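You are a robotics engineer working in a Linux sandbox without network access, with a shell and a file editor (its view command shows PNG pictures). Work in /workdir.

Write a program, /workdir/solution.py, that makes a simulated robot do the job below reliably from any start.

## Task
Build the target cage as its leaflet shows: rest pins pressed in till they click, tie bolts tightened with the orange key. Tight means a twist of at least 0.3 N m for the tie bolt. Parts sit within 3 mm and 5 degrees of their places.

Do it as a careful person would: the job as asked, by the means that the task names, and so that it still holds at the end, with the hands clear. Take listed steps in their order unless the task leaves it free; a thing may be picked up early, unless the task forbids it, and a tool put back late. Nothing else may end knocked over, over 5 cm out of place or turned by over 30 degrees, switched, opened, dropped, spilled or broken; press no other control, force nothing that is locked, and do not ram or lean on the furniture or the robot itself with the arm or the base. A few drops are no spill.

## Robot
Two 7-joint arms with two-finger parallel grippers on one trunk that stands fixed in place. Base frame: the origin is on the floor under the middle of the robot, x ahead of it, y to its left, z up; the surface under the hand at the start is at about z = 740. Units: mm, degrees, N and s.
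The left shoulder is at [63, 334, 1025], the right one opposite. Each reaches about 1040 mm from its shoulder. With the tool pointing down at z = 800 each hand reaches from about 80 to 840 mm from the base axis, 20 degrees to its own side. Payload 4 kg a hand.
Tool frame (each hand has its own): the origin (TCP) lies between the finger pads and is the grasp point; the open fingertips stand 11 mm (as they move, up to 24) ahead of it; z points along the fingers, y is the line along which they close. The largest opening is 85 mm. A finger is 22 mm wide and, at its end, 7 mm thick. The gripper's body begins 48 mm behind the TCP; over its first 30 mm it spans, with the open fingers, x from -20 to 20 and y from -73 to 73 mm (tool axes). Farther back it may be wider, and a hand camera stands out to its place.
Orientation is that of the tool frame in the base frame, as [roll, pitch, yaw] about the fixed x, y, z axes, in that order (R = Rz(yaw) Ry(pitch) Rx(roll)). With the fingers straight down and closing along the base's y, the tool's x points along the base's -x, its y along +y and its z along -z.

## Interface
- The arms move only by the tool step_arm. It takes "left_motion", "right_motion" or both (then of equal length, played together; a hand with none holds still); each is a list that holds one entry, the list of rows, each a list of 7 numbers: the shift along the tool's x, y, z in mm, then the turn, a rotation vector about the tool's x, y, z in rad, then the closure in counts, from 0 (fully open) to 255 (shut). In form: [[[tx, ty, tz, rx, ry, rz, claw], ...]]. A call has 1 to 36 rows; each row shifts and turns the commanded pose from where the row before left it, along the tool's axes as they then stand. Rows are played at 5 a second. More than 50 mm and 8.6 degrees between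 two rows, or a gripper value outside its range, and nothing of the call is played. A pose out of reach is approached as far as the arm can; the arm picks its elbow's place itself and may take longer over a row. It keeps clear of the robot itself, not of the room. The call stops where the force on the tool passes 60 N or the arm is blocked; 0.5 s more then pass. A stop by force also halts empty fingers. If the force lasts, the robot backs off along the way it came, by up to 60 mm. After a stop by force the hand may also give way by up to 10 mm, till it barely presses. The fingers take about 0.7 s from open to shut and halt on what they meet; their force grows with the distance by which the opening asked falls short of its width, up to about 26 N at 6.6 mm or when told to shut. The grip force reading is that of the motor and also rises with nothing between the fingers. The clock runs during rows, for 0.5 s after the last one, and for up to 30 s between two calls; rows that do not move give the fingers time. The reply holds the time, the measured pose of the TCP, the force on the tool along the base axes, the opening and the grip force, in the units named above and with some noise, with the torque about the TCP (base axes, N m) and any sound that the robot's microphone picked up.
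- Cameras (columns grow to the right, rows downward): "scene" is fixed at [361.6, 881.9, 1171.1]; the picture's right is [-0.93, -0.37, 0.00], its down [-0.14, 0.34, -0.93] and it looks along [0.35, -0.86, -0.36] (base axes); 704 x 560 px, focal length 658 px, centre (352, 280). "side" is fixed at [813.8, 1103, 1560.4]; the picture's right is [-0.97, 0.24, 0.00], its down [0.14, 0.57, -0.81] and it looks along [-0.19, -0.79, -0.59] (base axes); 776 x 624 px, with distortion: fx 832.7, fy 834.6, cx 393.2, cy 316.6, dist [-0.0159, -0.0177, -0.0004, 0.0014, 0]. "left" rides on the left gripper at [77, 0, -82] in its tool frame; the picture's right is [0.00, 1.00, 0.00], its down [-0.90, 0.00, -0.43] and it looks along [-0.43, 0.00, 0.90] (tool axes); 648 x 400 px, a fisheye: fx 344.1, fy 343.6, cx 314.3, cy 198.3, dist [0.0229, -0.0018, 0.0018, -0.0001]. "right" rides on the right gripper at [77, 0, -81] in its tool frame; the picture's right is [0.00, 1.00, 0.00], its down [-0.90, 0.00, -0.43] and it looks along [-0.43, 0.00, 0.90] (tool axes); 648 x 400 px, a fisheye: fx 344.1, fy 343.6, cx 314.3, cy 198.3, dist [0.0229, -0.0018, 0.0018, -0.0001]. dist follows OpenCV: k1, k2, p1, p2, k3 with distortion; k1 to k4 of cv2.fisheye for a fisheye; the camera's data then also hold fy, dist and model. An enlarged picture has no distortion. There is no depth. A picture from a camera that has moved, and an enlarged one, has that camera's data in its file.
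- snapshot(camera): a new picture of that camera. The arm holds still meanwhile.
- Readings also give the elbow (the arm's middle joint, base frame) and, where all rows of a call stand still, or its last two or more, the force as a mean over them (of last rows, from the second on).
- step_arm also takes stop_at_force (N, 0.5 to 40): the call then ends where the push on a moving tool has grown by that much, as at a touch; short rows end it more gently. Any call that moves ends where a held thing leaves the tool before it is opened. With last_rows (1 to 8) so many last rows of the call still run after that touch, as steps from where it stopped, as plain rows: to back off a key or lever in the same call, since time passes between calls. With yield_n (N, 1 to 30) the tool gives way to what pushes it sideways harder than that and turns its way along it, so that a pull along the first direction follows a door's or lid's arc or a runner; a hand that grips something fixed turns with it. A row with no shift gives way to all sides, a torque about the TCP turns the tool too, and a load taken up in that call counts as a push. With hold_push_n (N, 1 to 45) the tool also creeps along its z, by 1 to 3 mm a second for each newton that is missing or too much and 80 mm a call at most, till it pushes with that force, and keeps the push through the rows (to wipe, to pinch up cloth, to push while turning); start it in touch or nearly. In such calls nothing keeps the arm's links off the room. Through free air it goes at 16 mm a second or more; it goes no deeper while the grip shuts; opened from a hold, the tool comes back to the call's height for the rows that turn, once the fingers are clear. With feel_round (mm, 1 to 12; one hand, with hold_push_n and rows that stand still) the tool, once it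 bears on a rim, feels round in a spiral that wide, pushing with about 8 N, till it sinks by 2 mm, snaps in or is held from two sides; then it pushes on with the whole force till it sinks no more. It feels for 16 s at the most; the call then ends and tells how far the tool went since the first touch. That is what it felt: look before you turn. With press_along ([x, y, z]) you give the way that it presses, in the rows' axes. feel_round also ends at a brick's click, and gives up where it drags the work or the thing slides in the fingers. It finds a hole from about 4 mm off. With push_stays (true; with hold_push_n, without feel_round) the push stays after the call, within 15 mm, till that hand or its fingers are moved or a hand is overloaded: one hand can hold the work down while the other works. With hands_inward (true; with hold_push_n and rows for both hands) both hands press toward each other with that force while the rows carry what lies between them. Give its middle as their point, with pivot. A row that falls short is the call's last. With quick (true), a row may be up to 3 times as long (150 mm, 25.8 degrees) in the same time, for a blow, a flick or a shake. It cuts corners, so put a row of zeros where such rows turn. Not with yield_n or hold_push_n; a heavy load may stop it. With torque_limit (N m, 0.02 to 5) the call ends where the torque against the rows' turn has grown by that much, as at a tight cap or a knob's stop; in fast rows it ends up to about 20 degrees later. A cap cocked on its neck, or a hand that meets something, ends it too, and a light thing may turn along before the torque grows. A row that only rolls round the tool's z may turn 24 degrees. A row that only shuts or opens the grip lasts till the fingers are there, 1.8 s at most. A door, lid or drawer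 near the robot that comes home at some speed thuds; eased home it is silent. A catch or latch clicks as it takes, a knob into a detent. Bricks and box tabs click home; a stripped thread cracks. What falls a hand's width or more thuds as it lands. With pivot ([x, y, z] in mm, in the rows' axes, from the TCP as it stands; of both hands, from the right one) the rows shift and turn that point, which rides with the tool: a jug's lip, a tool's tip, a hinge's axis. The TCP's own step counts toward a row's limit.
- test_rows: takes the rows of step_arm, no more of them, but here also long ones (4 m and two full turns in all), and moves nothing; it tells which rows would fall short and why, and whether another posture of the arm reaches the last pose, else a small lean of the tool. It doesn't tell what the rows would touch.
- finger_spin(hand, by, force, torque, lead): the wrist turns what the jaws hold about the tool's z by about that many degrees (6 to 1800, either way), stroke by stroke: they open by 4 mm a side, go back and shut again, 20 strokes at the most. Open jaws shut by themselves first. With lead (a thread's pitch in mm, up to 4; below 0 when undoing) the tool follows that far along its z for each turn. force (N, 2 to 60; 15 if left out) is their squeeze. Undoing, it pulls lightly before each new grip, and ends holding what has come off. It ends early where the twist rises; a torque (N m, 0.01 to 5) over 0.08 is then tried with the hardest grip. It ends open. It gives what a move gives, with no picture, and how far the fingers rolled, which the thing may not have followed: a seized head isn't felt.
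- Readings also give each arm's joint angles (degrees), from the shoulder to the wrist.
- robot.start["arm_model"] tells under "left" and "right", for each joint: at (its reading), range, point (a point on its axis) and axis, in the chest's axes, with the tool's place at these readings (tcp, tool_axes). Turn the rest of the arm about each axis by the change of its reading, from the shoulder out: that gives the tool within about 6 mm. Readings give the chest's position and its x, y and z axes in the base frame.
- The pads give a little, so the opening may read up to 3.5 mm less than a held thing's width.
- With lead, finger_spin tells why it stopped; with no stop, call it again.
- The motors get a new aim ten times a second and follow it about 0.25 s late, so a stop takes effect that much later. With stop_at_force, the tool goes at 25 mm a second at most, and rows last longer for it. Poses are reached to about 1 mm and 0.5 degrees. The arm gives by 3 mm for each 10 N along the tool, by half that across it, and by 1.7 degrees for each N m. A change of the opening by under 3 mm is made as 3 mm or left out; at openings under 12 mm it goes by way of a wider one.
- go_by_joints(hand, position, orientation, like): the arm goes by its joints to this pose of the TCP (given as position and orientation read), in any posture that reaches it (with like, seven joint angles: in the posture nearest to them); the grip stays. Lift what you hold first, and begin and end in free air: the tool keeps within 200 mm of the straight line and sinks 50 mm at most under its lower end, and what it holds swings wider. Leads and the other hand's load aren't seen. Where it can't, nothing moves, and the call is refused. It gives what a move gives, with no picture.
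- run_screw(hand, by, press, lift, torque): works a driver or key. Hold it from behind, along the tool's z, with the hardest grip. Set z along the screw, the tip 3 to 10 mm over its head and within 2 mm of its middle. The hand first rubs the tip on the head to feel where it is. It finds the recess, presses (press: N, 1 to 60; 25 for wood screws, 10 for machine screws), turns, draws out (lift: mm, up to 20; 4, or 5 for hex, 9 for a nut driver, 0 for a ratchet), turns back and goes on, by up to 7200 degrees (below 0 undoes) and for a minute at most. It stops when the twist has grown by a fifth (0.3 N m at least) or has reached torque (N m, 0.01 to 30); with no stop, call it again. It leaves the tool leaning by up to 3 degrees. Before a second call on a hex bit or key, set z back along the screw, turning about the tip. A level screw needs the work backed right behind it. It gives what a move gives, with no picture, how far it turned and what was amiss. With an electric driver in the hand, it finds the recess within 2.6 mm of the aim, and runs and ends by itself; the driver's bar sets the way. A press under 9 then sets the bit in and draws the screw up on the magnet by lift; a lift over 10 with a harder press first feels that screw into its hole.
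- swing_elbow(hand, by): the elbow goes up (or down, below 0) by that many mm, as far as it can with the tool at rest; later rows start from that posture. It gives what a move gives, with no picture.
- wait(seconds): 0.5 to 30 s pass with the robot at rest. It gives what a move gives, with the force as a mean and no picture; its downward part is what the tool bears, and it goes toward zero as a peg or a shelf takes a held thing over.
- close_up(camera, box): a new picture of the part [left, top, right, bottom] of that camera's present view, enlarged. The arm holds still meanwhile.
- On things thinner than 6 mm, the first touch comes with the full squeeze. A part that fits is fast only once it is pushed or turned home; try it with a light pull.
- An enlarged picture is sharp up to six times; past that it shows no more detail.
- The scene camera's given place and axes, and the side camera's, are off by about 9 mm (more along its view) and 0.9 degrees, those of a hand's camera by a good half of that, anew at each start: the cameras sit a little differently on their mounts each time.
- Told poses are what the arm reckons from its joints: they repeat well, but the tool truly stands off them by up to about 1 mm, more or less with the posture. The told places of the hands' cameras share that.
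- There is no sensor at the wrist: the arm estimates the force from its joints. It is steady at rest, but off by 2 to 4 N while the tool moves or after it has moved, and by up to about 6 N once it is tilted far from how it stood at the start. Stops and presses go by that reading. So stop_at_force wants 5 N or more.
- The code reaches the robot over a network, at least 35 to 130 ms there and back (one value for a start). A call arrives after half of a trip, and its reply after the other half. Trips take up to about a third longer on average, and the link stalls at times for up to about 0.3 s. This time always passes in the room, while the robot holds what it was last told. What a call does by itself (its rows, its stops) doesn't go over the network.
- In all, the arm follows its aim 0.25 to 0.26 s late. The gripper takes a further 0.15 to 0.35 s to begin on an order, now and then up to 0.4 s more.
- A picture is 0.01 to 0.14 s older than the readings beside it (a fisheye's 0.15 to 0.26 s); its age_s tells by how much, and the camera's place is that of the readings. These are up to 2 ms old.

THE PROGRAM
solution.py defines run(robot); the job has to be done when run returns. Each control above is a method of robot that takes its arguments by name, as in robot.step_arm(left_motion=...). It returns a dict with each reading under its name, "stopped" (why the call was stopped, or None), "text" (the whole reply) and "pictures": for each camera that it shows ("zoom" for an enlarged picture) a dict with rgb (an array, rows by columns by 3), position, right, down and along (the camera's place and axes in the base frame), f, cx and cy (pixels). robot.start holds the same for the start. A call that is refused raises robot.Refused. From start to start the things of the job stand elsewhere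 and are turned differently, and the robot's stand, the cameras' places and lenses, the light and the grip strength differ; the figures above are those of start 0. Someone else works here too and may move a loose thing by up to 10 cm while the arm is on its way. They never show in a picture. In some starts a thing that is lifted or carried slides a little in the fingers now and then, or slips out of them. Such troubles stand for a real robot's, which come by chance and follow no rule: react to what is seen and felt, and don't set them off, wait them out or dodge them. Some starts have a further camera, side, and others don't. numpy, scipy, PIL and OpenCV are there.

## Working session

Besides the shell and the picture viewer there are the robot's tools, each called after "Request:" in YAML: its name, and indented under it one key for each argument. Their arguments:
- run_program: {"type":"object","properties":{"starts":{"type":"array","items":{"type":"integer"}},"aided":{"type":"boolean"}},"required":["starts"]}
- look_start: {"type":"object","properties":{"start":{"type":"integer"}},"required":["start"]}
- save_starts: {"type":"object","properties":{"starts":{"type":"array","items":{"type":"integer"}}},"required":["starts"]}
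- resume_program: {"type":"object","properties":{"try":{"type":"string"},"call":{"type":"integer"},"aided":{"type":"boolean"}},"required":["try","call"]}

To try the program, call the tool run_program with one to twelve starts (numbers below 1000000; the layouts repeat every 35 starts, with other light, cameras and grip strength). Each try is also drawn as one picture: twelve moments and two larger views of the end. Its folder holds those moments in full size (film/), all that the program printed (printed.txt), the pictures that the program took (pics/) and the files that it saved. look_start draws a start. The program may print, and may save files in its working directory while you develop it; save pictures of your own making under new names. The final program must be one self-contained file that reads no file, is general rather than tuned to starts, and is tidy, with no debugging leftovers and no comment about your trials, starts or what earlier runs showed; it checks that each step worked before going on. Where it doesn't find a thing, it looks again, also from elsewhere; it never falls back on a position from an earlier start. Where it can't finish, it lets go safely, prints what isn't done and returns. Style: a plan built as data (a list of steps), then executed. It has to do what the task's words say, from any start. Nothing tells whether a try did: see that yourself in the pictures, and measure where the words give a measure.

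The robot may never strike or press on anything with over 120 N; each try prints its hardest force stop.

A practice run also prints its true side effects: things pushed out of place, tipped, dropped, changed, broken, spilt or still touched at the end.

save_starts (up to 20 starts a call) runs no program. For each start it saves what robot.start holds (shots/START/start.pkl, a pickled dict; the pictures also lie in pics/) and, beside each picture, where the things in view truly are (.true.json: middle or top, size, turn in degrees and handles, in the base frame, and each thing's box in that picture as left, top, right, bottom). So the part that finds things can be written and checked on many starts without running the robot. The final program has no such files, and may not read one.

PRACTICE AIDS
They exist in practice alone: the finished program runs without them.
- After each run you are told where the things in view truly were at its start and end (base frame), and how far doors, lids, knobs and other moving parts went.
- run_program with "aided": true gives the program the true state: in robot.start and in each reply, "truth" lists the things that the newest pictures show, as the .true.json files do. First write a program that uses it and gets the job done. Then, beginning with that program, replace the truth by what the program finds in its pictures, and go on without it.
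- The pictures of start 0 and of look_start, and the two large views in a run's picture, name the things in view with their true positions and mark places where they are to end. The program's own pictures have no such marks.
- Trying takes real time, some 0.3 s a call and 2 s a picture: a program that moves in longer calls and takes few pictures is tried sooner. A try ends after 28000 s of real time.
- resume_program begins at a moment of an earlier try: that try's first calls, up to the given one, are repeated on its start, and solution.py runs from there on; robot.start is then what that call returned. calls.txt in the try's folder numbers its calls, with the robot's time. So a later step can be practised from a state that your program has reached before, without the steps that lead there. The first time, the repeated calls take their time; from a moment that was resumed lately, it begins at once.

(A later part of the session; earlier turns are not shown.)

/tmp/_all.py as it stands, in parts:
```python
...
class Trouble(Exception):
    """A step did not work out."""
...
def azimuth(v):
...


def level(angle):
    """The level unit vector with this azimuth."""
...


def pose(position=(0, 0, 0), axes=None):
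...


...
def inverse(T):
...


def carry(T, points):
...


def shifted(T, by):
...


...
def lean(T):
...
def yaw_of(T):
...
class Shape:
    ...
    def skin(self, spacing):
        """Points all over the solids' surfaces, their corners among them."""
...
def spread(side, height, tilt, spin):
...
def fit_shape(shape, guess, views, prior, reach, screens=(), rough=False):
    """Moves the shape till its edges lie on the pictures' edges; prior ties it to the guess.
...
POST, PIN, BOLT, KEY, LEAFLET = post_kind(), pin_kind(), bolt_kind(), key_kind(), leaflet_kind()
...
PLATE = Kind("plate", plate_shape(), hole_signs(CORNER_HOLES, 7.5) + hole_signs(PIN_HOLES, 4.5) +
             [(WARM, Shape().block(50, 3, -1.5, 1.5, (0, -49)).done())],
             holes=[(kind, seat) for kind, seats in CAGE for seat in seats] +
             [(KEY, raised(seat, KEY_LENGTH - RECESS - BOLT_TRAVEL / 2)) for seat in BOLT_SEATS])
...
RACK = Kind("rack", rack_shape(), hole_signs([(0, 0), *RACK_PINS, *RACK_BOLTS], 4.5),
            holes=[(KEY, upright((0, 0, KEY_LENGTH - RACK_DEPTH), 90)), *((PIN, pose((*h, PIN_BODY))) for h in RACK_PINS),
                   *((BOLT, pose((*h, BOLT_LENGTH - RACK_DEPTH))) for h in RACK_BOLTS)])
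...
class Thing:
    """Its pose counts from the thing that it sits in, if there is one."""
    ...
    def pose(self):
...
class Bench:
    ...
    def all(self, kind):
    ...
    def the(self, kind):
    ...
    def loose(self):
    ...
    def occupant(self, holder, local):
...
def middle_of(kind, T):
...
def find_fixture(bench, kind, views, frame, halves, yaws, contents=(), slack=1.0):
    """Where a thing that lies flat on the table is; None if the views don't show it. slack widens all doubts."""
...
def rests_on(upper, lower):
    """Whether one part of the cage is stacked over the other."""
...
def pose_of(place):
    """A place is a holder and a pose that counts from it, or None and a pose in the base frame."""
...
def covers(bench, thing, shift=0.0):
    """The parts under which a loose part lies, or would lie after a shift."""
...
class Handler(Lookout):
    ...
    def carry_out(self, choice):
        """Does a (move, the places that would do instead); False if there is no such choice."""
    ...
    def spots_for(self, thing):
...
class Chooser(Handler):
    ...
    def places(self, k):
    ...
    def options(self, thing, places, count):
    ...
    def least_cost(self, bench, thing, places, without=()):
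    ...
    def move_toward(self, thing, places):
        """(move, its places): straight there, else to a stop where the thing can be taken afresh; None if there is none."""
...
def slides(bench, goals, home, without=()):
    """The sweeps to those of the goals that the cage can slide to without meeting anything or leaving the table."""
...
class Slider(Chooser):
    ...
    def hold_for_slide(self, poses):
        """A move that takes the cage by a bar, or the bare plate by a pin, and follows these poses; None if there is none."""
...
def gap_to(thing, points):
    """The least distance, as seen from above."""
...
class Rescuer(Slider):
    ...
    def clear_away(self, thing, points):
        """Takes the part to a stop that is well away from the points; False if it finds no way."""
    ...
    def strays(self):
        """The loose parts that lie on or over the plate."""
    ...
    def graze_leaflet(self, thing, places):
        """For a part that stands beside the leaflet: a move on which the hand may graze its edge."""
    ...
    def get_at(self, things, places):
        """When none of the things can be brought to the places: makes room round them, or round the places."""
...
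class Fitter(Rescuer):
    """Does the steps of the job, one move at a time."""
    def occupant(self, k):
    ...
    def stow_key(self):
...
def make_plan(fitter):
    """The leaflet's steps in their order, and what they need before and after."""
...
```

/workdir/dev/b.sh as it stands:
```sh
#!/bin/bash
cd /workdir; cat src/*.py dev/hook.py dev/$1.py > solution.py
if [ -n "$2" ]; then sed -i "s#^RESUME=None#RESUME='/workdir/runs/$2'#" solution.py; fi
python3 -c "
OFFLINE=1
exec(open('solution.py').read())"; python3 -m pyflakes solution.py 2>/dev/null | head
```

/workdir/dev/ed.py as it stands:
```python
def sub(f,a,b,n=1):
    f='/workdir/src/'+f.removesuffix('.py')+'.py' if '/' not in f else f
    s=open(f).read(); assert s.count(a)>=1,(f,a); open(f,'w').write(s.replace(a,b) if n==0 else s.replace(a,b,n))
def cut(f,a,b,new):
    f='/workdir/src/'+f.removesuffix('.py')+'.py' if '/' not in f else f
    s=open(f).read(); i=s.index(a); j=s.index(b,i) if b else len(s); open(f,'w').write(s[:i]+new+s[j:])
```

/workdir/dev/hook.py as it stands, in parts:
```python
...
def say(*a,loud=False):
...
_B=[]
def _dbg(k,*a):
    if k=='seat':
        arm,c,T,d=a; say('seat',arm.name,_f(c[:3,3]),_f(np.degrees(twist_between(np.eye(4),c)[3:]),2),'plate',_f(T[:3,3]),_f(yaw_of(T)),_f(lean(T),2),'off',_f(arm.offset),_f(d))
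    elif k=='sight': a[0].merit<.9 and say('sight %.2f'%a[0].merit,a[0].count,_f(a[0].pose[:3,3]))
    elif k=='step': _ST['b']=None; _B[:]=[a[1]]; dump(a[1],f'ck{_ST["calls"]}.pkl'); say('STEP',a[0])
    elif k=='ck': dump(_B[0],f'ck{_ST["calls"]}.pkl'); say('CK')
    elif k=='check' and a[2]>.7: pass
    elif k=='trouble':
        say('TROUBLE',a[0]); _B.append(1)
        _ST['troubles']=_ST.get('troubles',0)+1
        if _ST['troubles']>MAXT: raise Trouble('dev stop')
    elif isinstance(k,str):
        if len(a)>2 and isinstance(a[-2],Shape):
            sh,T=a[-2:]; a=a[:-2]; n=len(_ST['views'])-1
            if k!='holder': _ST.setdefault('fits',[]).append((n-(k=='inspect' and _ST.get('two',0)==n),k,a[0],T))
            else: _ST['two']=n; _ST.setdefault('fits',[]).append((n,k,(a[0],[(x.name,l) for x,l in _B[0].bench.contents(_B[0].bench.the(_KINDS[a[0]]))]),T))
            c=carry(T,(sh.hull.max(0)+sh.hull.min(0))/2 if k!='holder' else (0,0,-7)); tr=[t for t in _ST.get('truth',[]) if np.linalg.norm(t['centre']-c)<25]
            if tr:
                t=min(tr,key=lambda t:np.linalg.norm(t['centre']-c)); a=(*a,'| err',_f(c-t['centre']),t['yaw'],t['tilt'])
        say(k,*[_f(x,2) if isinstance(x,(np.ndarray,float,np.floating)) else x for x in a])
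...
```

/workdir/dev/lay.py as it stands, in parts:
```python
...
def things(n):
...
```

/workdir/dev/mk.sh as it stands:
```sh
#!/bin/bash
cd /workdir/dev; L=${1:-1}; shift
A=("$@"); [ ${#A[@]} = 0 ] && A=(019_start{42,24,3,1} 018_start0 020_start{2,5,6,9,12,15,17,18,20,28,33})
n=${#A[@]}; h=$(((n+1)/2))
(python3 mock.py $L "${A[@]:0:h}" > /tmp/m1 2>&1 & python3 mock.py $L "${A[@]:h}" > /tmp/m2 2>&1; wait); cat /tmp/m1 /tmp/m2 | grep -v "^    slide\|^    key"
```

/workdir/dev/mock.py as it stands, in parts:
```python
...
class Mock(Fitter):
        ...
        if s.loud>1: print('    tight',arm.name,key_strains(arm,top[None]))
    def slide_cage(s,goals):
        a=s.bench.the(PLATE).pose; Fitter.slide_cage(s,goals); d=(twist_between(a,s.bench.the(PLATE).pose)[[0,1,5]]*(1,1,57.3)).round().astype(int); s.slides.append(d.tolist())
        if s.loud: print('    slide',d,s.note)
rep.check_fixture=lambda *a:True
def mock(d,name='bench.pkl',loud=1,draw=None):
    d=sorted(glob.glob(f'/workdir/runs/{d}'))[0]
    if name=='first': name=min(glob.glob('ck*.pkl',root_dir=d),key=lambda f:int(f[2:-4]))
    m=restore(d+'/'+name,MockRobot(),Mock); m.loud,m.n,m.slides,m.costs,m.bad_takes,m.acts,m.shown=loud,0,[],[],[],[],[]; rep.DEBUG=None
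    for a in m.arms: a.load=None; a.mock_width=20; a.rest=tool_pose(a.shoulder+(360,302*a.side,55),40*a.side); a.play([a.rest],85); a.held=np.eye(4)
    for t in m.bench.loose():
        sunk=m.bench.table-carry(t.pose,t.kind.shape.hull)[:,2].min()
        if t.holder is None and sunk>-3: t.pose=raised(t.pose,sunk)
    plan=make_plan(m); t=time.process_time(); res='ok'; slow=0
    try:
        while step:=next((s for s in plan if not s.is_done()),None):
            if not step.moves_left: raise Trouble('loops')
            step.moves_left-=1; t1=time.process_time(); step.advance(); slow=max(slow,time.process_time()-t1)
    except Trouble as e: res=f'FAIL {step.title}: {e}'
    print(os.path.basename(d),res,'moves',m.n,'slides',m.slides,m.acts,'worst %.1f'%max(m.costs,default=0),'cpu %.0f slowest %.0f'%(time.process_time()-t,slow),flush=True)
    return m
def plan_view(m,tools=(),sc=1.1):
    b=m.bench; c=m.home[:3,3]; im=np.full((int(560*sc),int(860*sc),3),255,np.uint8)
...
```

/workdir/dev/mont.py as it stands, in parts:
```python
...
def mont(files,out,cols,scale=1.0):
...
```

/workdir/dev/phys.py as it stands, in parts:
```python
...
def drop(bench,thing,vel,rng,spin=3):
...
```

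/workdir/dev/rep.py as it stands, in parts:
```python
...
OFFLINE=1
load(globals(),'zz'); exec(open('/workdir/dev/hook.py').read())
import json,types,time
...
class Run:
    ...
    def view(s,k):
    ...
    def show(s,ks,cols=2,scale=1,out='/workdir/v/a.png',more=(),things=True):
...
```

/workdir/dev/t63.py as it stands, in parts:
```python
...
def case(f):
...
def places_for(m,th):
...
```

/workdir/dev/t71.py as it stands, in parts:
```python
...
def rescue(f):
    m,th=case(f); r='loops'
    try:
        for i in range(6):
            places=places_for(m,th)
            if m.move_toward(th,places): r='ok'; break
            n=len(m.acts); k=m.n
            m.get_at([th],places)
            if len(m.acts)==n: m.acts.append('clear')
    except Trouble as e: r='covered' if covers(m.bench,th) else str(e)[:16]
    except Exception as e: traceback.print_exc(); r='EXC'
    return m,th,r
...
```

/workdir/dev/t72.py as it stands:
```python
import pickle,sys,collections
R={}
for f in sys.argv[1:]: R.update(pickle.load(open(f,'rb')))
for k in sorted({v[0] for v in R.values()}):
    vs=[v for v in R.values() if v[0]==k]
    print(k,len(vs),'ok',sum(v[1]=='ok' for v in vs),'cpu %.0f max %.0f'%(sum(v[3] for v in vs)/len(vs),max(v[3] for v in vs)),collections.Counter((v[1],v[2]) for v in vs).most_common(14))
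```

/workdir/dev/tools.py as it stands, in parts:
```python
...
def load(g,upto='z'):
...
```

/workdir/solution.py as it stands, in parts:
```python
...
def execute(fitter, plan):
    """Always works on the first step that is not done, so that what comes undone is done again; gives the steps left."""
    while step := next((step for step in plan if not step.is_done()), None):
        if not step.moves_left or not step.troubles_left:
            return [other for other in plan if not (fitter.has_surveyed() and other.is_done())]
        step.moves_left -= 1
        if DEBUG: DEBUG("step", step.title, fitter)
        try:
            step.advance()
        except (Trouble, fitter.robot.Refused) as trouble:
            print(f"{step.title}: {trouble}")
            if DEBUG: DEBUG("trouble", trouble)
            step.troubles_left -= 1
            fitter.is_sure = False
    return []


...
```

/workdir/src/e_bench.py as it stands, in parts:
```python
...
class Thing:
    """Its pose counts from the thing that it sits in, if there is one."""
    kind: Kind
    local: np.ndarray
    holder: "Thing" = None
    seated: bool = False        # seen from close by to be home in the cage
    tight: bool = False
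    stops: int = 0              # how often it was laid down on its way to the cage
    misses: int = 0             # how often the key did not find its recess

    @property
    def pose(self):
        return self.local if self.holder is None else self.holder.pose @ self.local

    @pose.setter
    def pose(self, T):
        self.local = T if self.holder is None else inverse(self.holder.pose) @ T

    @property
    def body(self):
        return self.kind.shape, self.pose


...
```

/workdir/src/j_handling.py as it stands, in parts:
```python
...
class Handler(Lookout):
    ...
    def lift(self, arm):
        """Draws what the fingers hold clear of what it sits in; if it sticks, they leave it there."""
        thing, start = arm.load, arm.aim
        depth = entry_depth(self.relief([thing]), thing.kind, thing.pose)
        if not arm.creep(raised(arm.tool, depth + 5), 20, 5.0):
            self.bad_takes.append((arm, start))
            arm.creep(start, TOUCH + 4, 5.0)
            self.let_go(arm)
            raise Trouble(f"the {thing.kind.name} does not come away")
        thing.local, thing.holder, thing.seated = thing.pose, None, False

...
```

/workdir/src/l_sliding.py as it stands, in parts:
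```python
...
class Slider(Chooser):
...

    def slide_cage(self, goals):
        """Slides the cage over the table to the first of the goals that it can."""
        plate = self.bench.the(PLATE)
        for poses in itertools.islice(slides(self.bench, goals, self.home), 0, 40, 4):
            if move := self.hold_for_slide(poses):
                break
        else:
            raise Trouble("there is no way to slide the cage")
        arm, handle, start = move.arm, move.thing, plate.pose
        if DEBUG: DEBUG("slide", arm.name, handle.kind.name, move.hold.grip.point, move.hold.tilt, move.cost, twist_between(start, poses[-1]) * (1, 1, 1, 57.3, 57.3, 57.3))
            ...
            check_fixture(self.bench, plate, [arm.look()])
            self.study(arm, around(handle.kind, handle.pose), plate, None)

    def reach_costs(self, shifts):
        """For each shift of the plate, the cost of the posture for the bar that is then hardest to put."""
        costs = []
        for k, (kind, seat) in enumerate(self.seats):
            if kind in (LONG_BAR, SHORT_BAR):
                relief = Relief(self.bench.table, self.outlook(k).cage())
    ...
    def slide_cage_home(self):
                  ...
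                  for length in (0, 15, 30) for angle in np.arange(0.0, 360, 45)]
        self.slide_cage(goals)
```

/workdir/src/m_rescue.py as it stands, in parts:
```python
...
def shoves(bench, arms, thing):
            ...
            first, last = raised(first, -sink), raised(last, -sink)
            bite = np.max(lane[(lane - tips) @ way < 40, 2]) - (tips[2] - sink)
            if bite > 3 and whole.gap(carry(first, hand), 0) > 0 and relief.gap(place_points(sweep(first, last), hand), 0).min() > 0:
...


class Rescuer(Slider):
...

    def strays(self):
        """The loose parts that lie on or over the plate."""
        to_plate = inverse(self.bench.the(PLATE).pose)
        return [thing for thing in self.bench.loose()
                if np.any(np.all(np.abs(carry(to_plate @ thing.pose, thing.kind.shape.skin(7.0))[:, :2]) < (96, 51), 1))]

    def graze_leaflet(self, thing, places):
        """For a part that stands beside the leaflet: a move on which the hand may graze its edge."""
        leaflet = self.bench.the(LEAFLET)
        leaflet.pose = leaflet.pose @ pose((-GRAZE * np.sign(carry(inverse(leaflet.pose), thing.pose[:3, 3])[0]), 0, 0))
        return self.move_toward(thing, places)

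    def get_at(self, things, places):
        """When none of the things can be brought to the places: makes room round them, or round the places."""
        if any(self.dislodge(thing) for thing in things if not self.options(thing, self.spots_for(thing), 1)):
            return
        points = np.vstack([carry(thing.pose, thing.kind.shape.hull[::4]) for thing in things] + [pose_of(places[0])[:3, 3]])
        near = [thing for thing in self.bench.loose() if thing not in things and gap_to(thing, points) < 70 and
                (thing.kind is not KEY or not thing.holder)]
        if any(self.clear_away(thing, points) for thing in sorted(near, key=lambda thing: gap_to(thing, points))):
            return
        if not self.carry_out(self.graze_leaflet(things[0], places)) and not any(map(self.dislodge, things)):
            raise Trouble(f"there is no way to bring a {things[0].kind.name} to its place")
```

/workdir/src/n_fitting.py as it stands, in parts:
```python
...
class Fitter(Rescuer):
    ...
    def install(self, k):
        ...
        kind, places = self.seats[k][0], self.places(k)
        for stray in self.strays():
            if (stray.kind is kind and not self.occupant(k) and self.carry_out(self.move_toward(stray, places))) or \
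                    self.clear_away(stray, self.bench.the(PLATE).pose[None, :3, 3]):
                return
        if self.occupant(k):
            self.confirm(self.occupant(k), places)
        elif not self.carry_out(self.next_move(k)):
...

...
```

View /workdir/v/a.png

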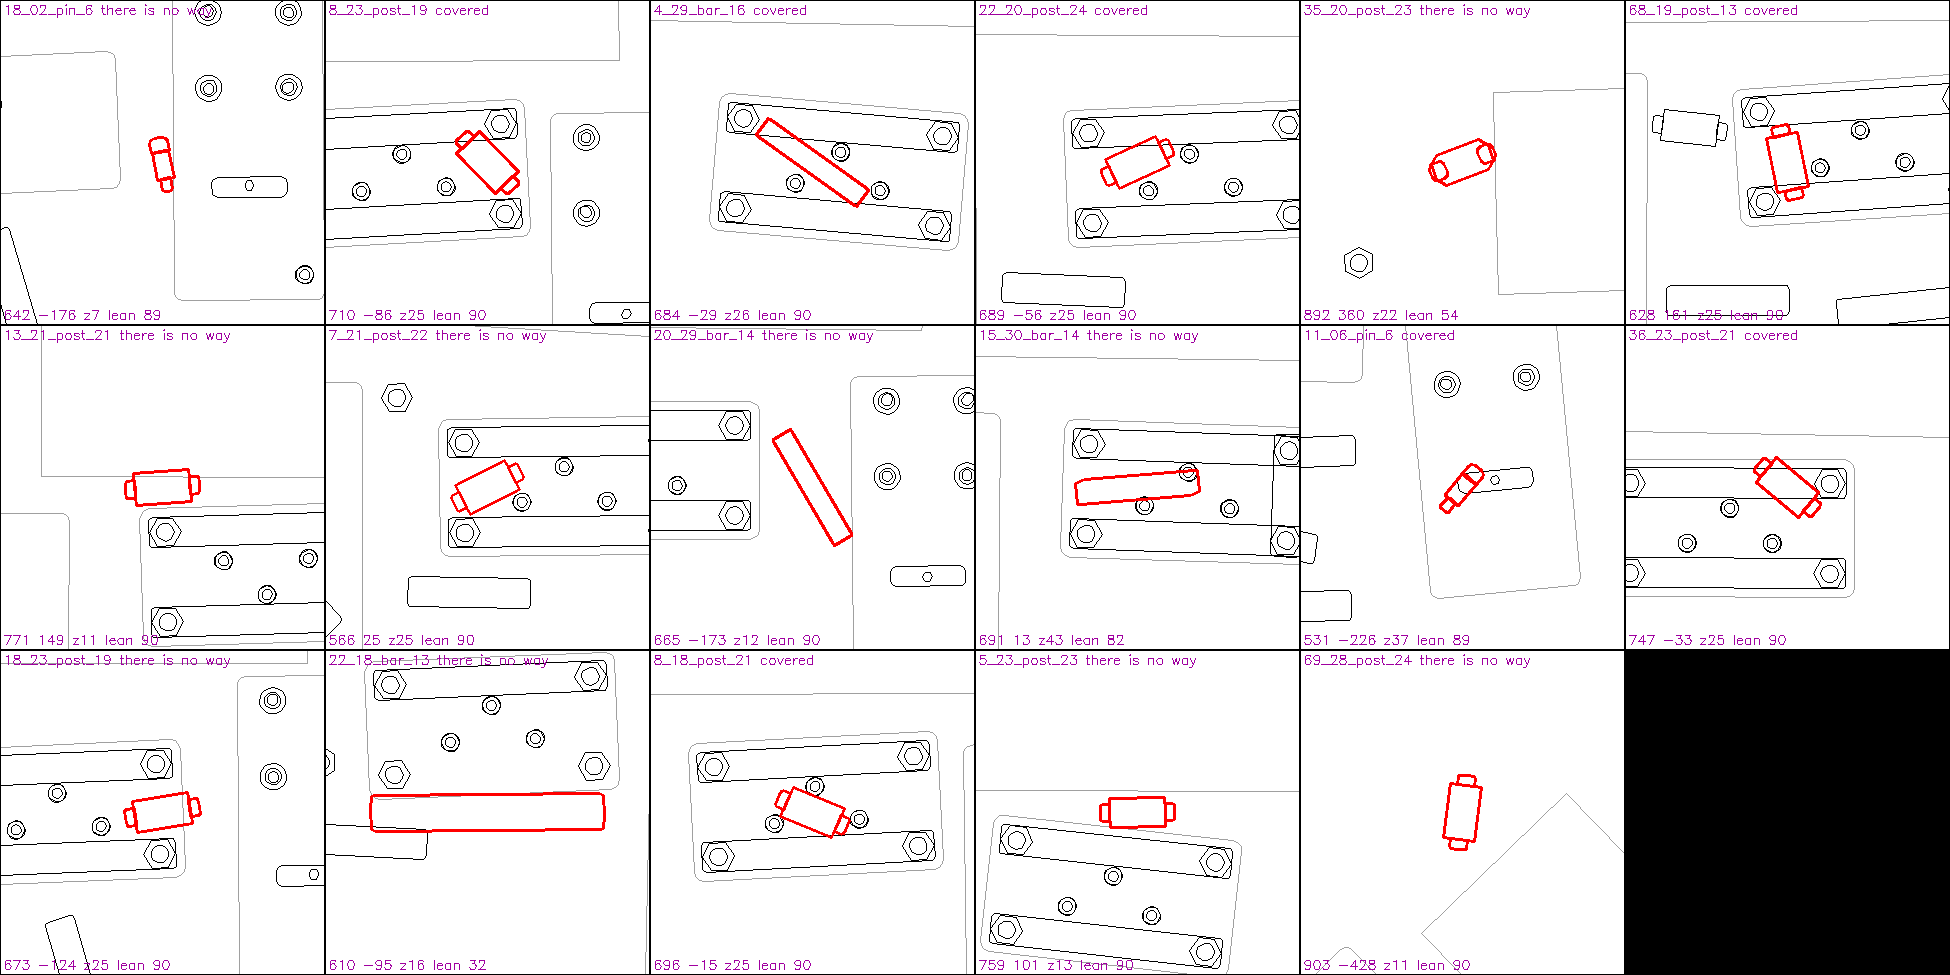

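```bash
cd /workdir/dev; cat > p.py <<'EOF'
from ed import *
cut('m_rescue','    def strays(self):','    def graze_leaflet','''    def strays(self):
        """The loose parts that lie on or over the plate, or that the cage bars the way to."""
        return [thing for thing in self.bench.loose() if thing.hemmed_in or
                self.over_plate(carry(thing.pose, thing.kind.shape.skin(7.0))).any()]

    def over_plate(self, points):
        return np.all(np.abs(carry(inverse(self.bench.the(PLATE).pose), points)[..., :2]) < (96, 51), -1)

    def slide_away(self, thing):
        """Slides the cage away from a part that lies beside it, if bolts hold it together; False if that gains nothing."""
        plate, middle = self.bench.the(PLATE), middle_of(thing.kind, thing.pose)
        if self.over_plate(middle) or sum(part.kind is BOLT for part in self.bench.cage()) < 2:
            return False
        outline, outward = carry(plate.pose, PLATE.shape.skin(9.0)[::3]), level(azimuth(plate.pose[:3, 3]))
        shifts = np.array([np.zeros(3), *(length * level(angle) for length in range(40, 200, 20) for angle in np.arange(0.0, 360, 15))])
        gaps = np.array([min(gap_to(thing, outline + shift), 90) for shift in shifts])
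        costs = np.linalg.norm(shifts, axis=1) / 6 + np.maximum(shifts @ outward, 0) / 2 - gaps
        goals = [shifted(plate.pose, shifts[k]) for k in np.argsort(costs) if gaps[k] > gaps[0] + 25]
        if not self.slide_cage(goals, [thing] * bool(covers(self.bench, thing))):
            return False
        self.focus, self.is_sure = middle, False
        return True

    def open_cage(self, thing):
        """Takes a part off the cage again, the nearest to the thing that is free on top; False if that can't help."""
        cage, points = self.bench.cage(), carry(thing.pose, thing.kind.shape.hull[::4])
        parts = sorted((part for part in cage if part.kind is not PIN), key=lambda part: gap_to(part, points))
        thing.hemmed_in = thing.kind is not KEY and bool(parts) and gap_to(parts[0], points) < 70
        return thing.hemmed_in and any(self.clear_away(part, points) for part in parts if not any(rests_on(other, part) for other in cage))

''')
cut('m_rescue','    def get_at(self',None,'''    def get_at(self, things, places):
        """When none of the things can be brought to the places: the first remedy that there is, from the mildest on."""
        stuck = [thing for thing in things if not self.options(thing, self.spots_for(thing), 1)]
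        points = np.vstack([carry(thing.pose, thing.kind.shape.hull[::4]) for thing in things] + [pose_of(places[0])[:3, 3]])
        near = sorted((thing for thing in self.bench.loose() if thing not in things and gap_to(thing, points) < 60),
                      key=lambda thing: (bool(thing.holder), thing.kind is KEY, gap_to(thing, points)))
        remedies = [(self.dislodge, stuck),
                    (self.slide_away, stuck),
                    (lambda thing: self.clear_away(thing, points), near),
                    (lambda thing: self.carry_out(self.graze_leaflet(thing, places)), things[:1]),
                    (self.dislodge, [thing for thing in things if thing not in stuck]),
                    (self.open_cage, stuck)]
        if not any(remedy(thing) for remedy, subjects in remedies for thing in subjects):
            raise Trouble(f"there is no way to bring a {things[0].kind.name} to its place")
''')
cut('n_fitting','''        for stray in self.strays():''','''        if self.occupant(k):
            self.confirm''','''        for stray in self.strays():
            if stray.kind is kind and not self.occupant(k) and self.carry_out(self.move_toward(stray, places)):
                return
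            if self.clear_away(stray, self.bench.the(PLATE).pose[None, :3, 3]) or self.slide_away(stray) or self.open_cage(stray):
                return
''')
sub('e_bench','''    tight: bool = False
''','''    tight: bool = False
    hemmed_in: bool = False     # the cage is being taken apart to get at it
''')
sub('j_handling','thing.local, thing.holder, thing.seated = thing.pose, None, False','thing.local, thing.holder, thing.seated, thing.hemmed_in = thing.pose, None, False, False')
cut('l_sliding','    def slide_cage(self','        arm, handle, start','''    def slide_cage(self, goals, without=()):
        """Slides the cage over the table to one of the first goals that it can; False if there is none."""
        plate = self.bench.the(PLATE)
        for poses in itertools.islice(slides(self.bench, goals, self.home, without), 0, 40, 4):
            if move := self.hold_for_slide(poses):
                break
        else:
            return False
''')
sub('l_sliding','''handle.pose), plate, None)
''','''handle.pose), plate, None)
        return True

    def must_slide_cage(self, goals):
        if not self.slide_cage(goals):
            raise Trouble("there is no way to slide the cage")
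''')
sub('l_sliding','''        self.slide_cage(goals)''','''        self.must_slide_cage(goals)''')
sub('n_fitting','self.slide_cage(goals','self.must_slide_cage(goals',0)
sub('m_rescue','''            bite = np.max(lane[(lane - tips) @ way < 40, 2]) - (tips[2] - sink)''','''            bite = np.max(lane[(lane - tips) @ way < 40, 2]) - (tips[2] - sink - 6 * abs(np.sin(np.radians(tilt))))''')
sub('/workdir/dev/mock.py','''    def slide_cage(s,goals):
        a=s.bench.the(PLATE).pose; Fitter.slide_cage(s,goals);''','''    def slide_cage(s,goals,without=()):
        a=s.bench.the(PLATE).pose
        if not Fitter.slide_cage(s,goals,without): return False
        s.acts.append('slide');''')
sub('/workdir/dev/mock.py','''        if s.loud: print('    slide',d,s.note)
''','''        if s.loud: print('    slide',d,s.note)
        for th in without: import phys; phys.drop(s.bench,th,np.zeros(3),np.random.default_rng(0),0)
        return True
    def take_stock(s): s.is_sure=True
    def open_cage(s,th):
        r=Fitter.open_cage(s,th)
        if r: s.acts.append('un')
        return r
''')
cut('/workdir/dev/t71.py','''        for i in range(6):''','''    except Trouble''','''        plan=make_plan(m)
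        for i in range(40):
            if (th.holder is m.bench.the(RACK) if th.kind is KEY else th.seated): r='ok'; break
            if th.kind is KEY: m.stow_key(); continue
            if th not in m.strays() and m.move_toward(th,places_for(m,th)): r='ok'; break
            n=len(m.acts)
            step=next(s for s in plan if not s.is_done()); step.advance()
            if len(m.acts)>14: break
''')
EOF
python3 p.py; (python3 t71.py 0 450 /tmp/thr?.pkl & python3 t71.py 1 450 /tmp/thr?.pkl; wait) 2>&1 | tail -30; python3 t72.py /tmp/fou?.pkl
```

```text
Still running in the background as job /tmp/bash_jobs.1000/86258b19a077 (pid 13141).
```

```bash
cd /workdir/dev; cat > t70.py <<'EOF'
from rep import *
r=Run('020_start28')
b=Bench([t for t in r.b.things if t.kind is PLATE],r.b.table); plate=b.the(PLATE); plate.pose=r.L.home
for k in range(5,15):
    v=r.view(k); T=find_fixture(b,PLATE,[v],plate.pose,(170,130),yaw_of(plate.pose)+np.arange(-44,45,4),slack=4)
    if T is not None:
        fit=fit_shape(PLATE.shape,T,[v],spread(6,10,1,3),6.0,[]); fit=fit_shape(PLATE.shape,fit.pose,[v],spread(10,10,2,5),2.0,[])
    print(k,v.arm.name,v.focal[0].round(),None if T is None else (round(fit.merit,2),fit.count))
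r.show([5,7,9],3,.6,things=False)
EOF
python3 t70.py; cat /tmp/bash_jobs.1000/86258b19a077/stdout
```

```text
5 left 656.0 (np.float64(1.0), 342)
6 left 344.0 (np.float64(0.89), 312)
7 left 636.0 (np.float64(1.0), 342)
8 left 344.0 (np.float64(0.87), 306)
9 left 770.0 (np.float64(1.0), 342)
10 left 344.0 (np.float64(0.79), 284)
11 left 671.0 (np.float64(1.0), 342)
12 left 344.0 (np.float64(0.92), 320)
13 left 688.0 (np.float64(1.0), 342)
14 left 344.0 (np.float64(0.94), 325)
```

```bash
cat /tmp/bash_jobs.1000/86258b19a077/stdout | cut -c1-1500
```

```text
65 11
65 27
key 9 ok 2 cpu 68 max 184 [(('covered', ''), 3), (('ok', 'shove shove slide snatch'), 1), (('ok', 'slide snatch snatch snatch snatch snatch snatch snatch snatch snatch snatch snatch snatch snatch shove snatch'), 1), (('loops', 'snatch snatch snatch snatch snatch snatch snatch snatch snatch snatch snatch snatch shove! shove snatch snatch snatch shove snatch shove! shove shove snatch snatch snatch snatch snatch snatch snatch snatch snatch snatch snatch snatch shove snatch snatch snatch snatch snatch'), 1), (('loops', 'snatch snatch snatch snatch snatch snatch snatch snatch snatch snatch snatch snatch snatch shove snatch snatch snatch snatch snatch snatch snatch snatch snatch snatch snatch shove shove! snatch shove shove snatch shove snatch shove snatch snatch shove snatch shove snatch'), 1), (('there is no way ', ''), 1), (('loops', 'snatch snatch snatch snatch snatch snatch snatch snatch snatch snatch snatch shove shove! snatch shove shove snatch shove snatch snatch snatch snatch snatch snatch snatch snatch snatch snatch snatch snatch shove snatch snatch snatch snatch snatch snatch snatch snatch snatch'), 1)]
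post 4 ok 3 cpu 13 max 31 [(('ok', 'un un snatch'), 2), (('ok', 'un un un un un'), 1), (('there is no way ', ''), 1)]
rest pin 2 ok 1 cpu 11 max 15 [(('ok', 'shove shove snatch'), 1), (('covered', ''), 1)]
short bar 1 ok 1 cpu 12 max 12 [(('ok', 'un un shove snatch draw'), 1)]
tie bolt 22 ok 17 cpu 18 max 59 [(('ok', 'slide'), 5), (('ok', 'un snatch'), 3), (('there is no way ', 'slide'), 2), (('ok', 'un'), 2), (('ok', 'un un un un un un un un draw'), 1), (('ok', 'shove un un un shove snatch'), 1), (('ok', 'un un un un un un un un un un'), 1), (('loops', 'un un un un un un un un un un un un un un un'), 1), (('ok', 'un un un un un un snatch'), 1), (('ok', 'slide shove shove shove shove shove'), 1), (('ok', 'un un snatch'), 1), (('ok', 'snatch'), 1), (('there is no way ', 'slide slide'), 1), (('loops', 'un un un un shove! un un un un un un un un un un'), 1)]
```

```bash
cd /workdir/dev; cat > t70.py <<'EOF'
from t66 import *
R={}
for f in ('/tmp/thr0.pkl','/tmp/thr1.pkl'): R.update(pickle.load(open(f,'rb')))
fs=[f for f,v in R.items() if v[0]=='key' and v[1]=='loops']; print(fs); ims=[]
for f in fs[:3]:
    m,th=case(f); pl=places_for(m,th); m.get_at([th],pl)
    print(f,[a.name for a in m.usable],'rack',m.bench.the(RACK).pose[:3,3].round(),'key',th.pose[:3,3].round(),lean(th.pose),'spots',len(m.spots_for(th)),'opts',len(m.options(th,m.spots_for(th),50)))
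    print(' onward',[round(m.least_cost(m.bench,Thing(KEY,T),pl,[th]),1) for _,T in m.spots_for(th)])
    ims.append(plan_view(m,sc=.7))
mont(ims,'/workdir/v/a.png',3,1)
EOF
python3 t70.py
```

```text
['/tmp/drops/69_47_key_5.pkl', '/tmp/drops/12_49_key_4.pkl', '/tmp/drops/12_47_key_4.pkl', '/tmp/drops/12_40_key_4.pkl', '/tmp/drops/12_43_key_4.pkl']
/tmp/drops/69_47_key_5.pkl ['right'] rack [ 358. -577.  770.] key [ 422. -311.  748.] 86.36647525701221 spots 60 opts 50
 onward [20.0, 20.0, 20.0, 20.0, 20.0, 20.0, 20.0, 20.0, 20.0, 20.0, 20.0, 20.0, 20.0, 20.0, 20.0, 20.0, 20.0, 20.0, 20.0, 20.0, 20.0, 20.0, 20.0, 20.0, 20.0, 20.0, 20.0, 20.0, 20.0, 20.0, 20.0, 20.0, 20.0, 20.0, 20.0, 20.0, 20.0, 20.0, 20.0, 20.0, 20.0, 20.0, 20.0, 20.0, 20.0, 20.0, 20.0, 20.0, 20.0, 20.0, 20.0, 20.0, 20.0, 20.0, 20.0, 20.0, 20.0, 20.0, 20.0, 20.0]
/tmp/drops/12_49_key_4.pkl ['right'] rack [ 300. -588.  769.] key [ 325. -444.  748.] 86.36647525701223 spots 60 opts 50
 onward [20.0, 20.0, 20.0, 20.0, 20.0, 20.0, 20.0, 20.0, 20.0, 20.0, 20.0, 20.0, 20.0, 20.0, 20.0, 20.0, 20.0, 20.0, 20.0, 20.0, 20.0, 20.0, 20.0, 20.0, 20.0, 20.0, 20.0, 20.0, 20.0, 20.0, 20.0, 20.0, 20.0, 20.0, 20.0, 20.0, 20.0, 20.0, 20.0, 20.0, 20.0, 20.0, 20.0, 20.0, 20.0, 20.0, 20.0, 20.0, 20.0, 20.0, 20.0, 20.0, 20.0, 20.0, 20.0, 20.0, 20.0, 20.0, 20.0, 20.0]
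/tmp/drops/12_47_key_4.pkl ['right'] rack [ 300. -588.  769.] key [ 344. -444.  748.] 86.36647525701217 spots 60 opts 50
 onward [20.0, 20.0, 20.0, 20.0, 20.0, 20.0, 20.0, 20.0, 20.0, 20.0, 20.0, 20.0, 20.0, 20.0, 20.0, 20.0, 20.0, 20.0, 20.0, 20.0, 20.0, 20.0, 20.0, 20.0, 20.0, 20.0, 20.0, 20.0, 20.0, 20.0, 20.0, 20.0, 20.0, 20.0, 20.0, 20.0, 20.0, 20.0, 20.0, 20.0, 20.0, 20.0, 20.0, 20.0, 20.0, 20.0, 20.0, 20.0, 20.0, 20.0, 20.0, 20.0, 20.0, 20.0, 20.0, 20.0, 20.0, 20.0, 20.0, 20.0]
```

View /workdir/v/a.png

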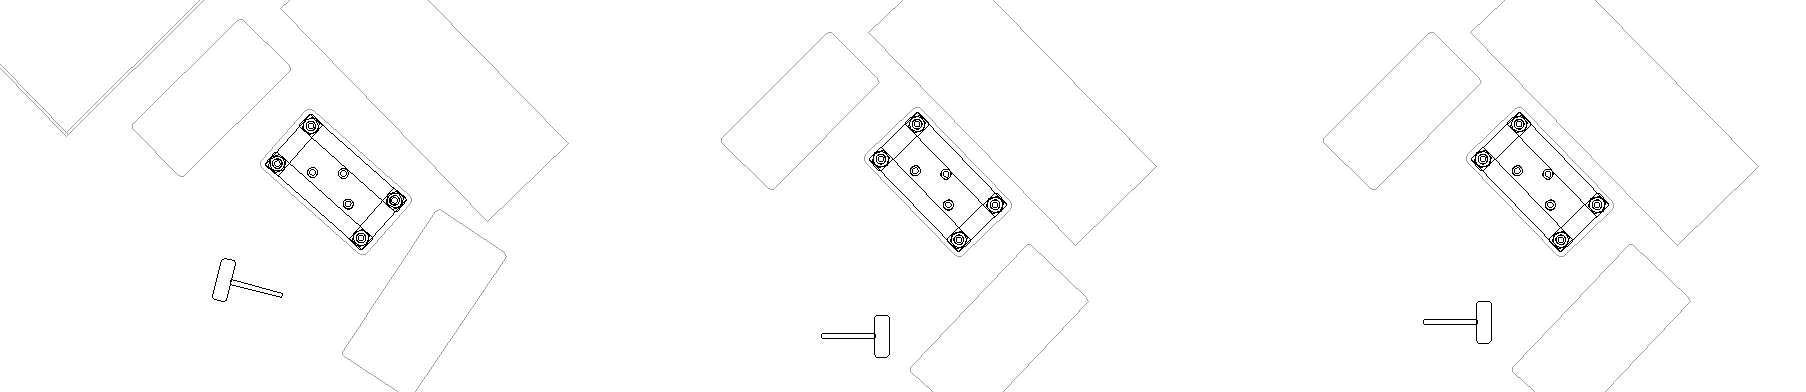

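```bash
cd /workdir/dev; cat > p.py <<'EOF'
from ed import *
sub('o_plan','except (Trouble, fitter.robot.Refused) as trouble','except (Trouble, ValueError, fitter.robot.Refused) as trouble')
sub('/workdir/dev/hook.py',"say('TROUBLE',a[0]); _B.append(1)","say('TROUBLE',a[0],'' if isinstance(a[0],Trouble) else 'EXC '+''.join(__import__('traceback').format_exception(a[0]))); _B.append(1)")
EOF
python3 p.py; cd ..; time dev/mk.sh 0 024_start{19,21,22,23,26,4,8} 023_start{35,69,63} 2>&1 | tail -14; dev/b.sh e9; sed -n '/^def execute/,/^def run/p' solution.py | head -30
```

```text
024_start23 ok moves 20 slides [[-127, -46, 0], [127, 46, 0]] ['slide', 'slide'] worst 0.9 cpu 14 slowest 3
024_start26 ok moves 21 slides [[-180, -13, 30], [180, 13, -30]] ['slide', 'slide'] worst 1.9 cpu 18 slowest 4
024_start4 ok moves 21 slides [[-147, -31, 0], [147, 31, 0]] ['slide', 'slide'] worst 1.4 cpu 16 slowest 4
024_start8 ok moves 20 slides [[-209, 15, 0], [209, -15, 0]] ['slide', 'slide'] worst 1.1 cpu 14 slowest 3
023_start35 ok moves 21 slides [[-106, 56, 0], [106, -56, 0]] ['slide', 'slide'] worst 3.4 cpu 31 slowest 7
023_start69 ok moves 20 slides [] [] worst 5.5 cpu 15 slowest 3
Traceback (most recent call last):
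  File "/workdir/dev/mock.py", line 84, in <module>
    ims=[plan_view(mock(d,'first',loud=int(sys.argv[1])),sc=0.75) for d in sys.argv[2:]]
                   ~~~~^^^^^^^^^^^^^^^^^^^^^^^^^^^^^^^^^
  File "/workdir/dev/mock.py", line 60, in mock
    if name=='first': name=min(glob.glob('ck*.pkl',root_dir=d),key=lambda f:int(f[2:-4]))
                           ~~~^^^^^^^^^^^^^^^^^^^^^^^^^^^^^^^^^^^^^^^^^^^^^^^^^^^^^^^^^^^
ValueError: min() iterable argument is empty
def execute(fitter, plan):
    """Always works on the first step that is not done, so that what comes undone is done again; gives the steps left."""
    while step := next((step for step in plan if not step.is_done()), None):
        if not step.moves_left or not step.troubles_left:
            return [other for other in plan if not (fitter.has_surveyed() and other.is_done())]
        step.moves_left -= 1
        if DEBUG: DEBUG("step", step.title, fitter)
        try:
            step.advance()
        except (Trouble, ValueError, fitter.robot.Refused) as trouble:
            print(f"{step.title}: {trouble}")
            if DEBUG: DEBUG("trouble", trouble)
            step.troubles_left -= 1
            fitter.is_sure = False
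    return []


def run(robot):
real	1m33.706s
user	2m31.273s
sys	0m1.338s
```

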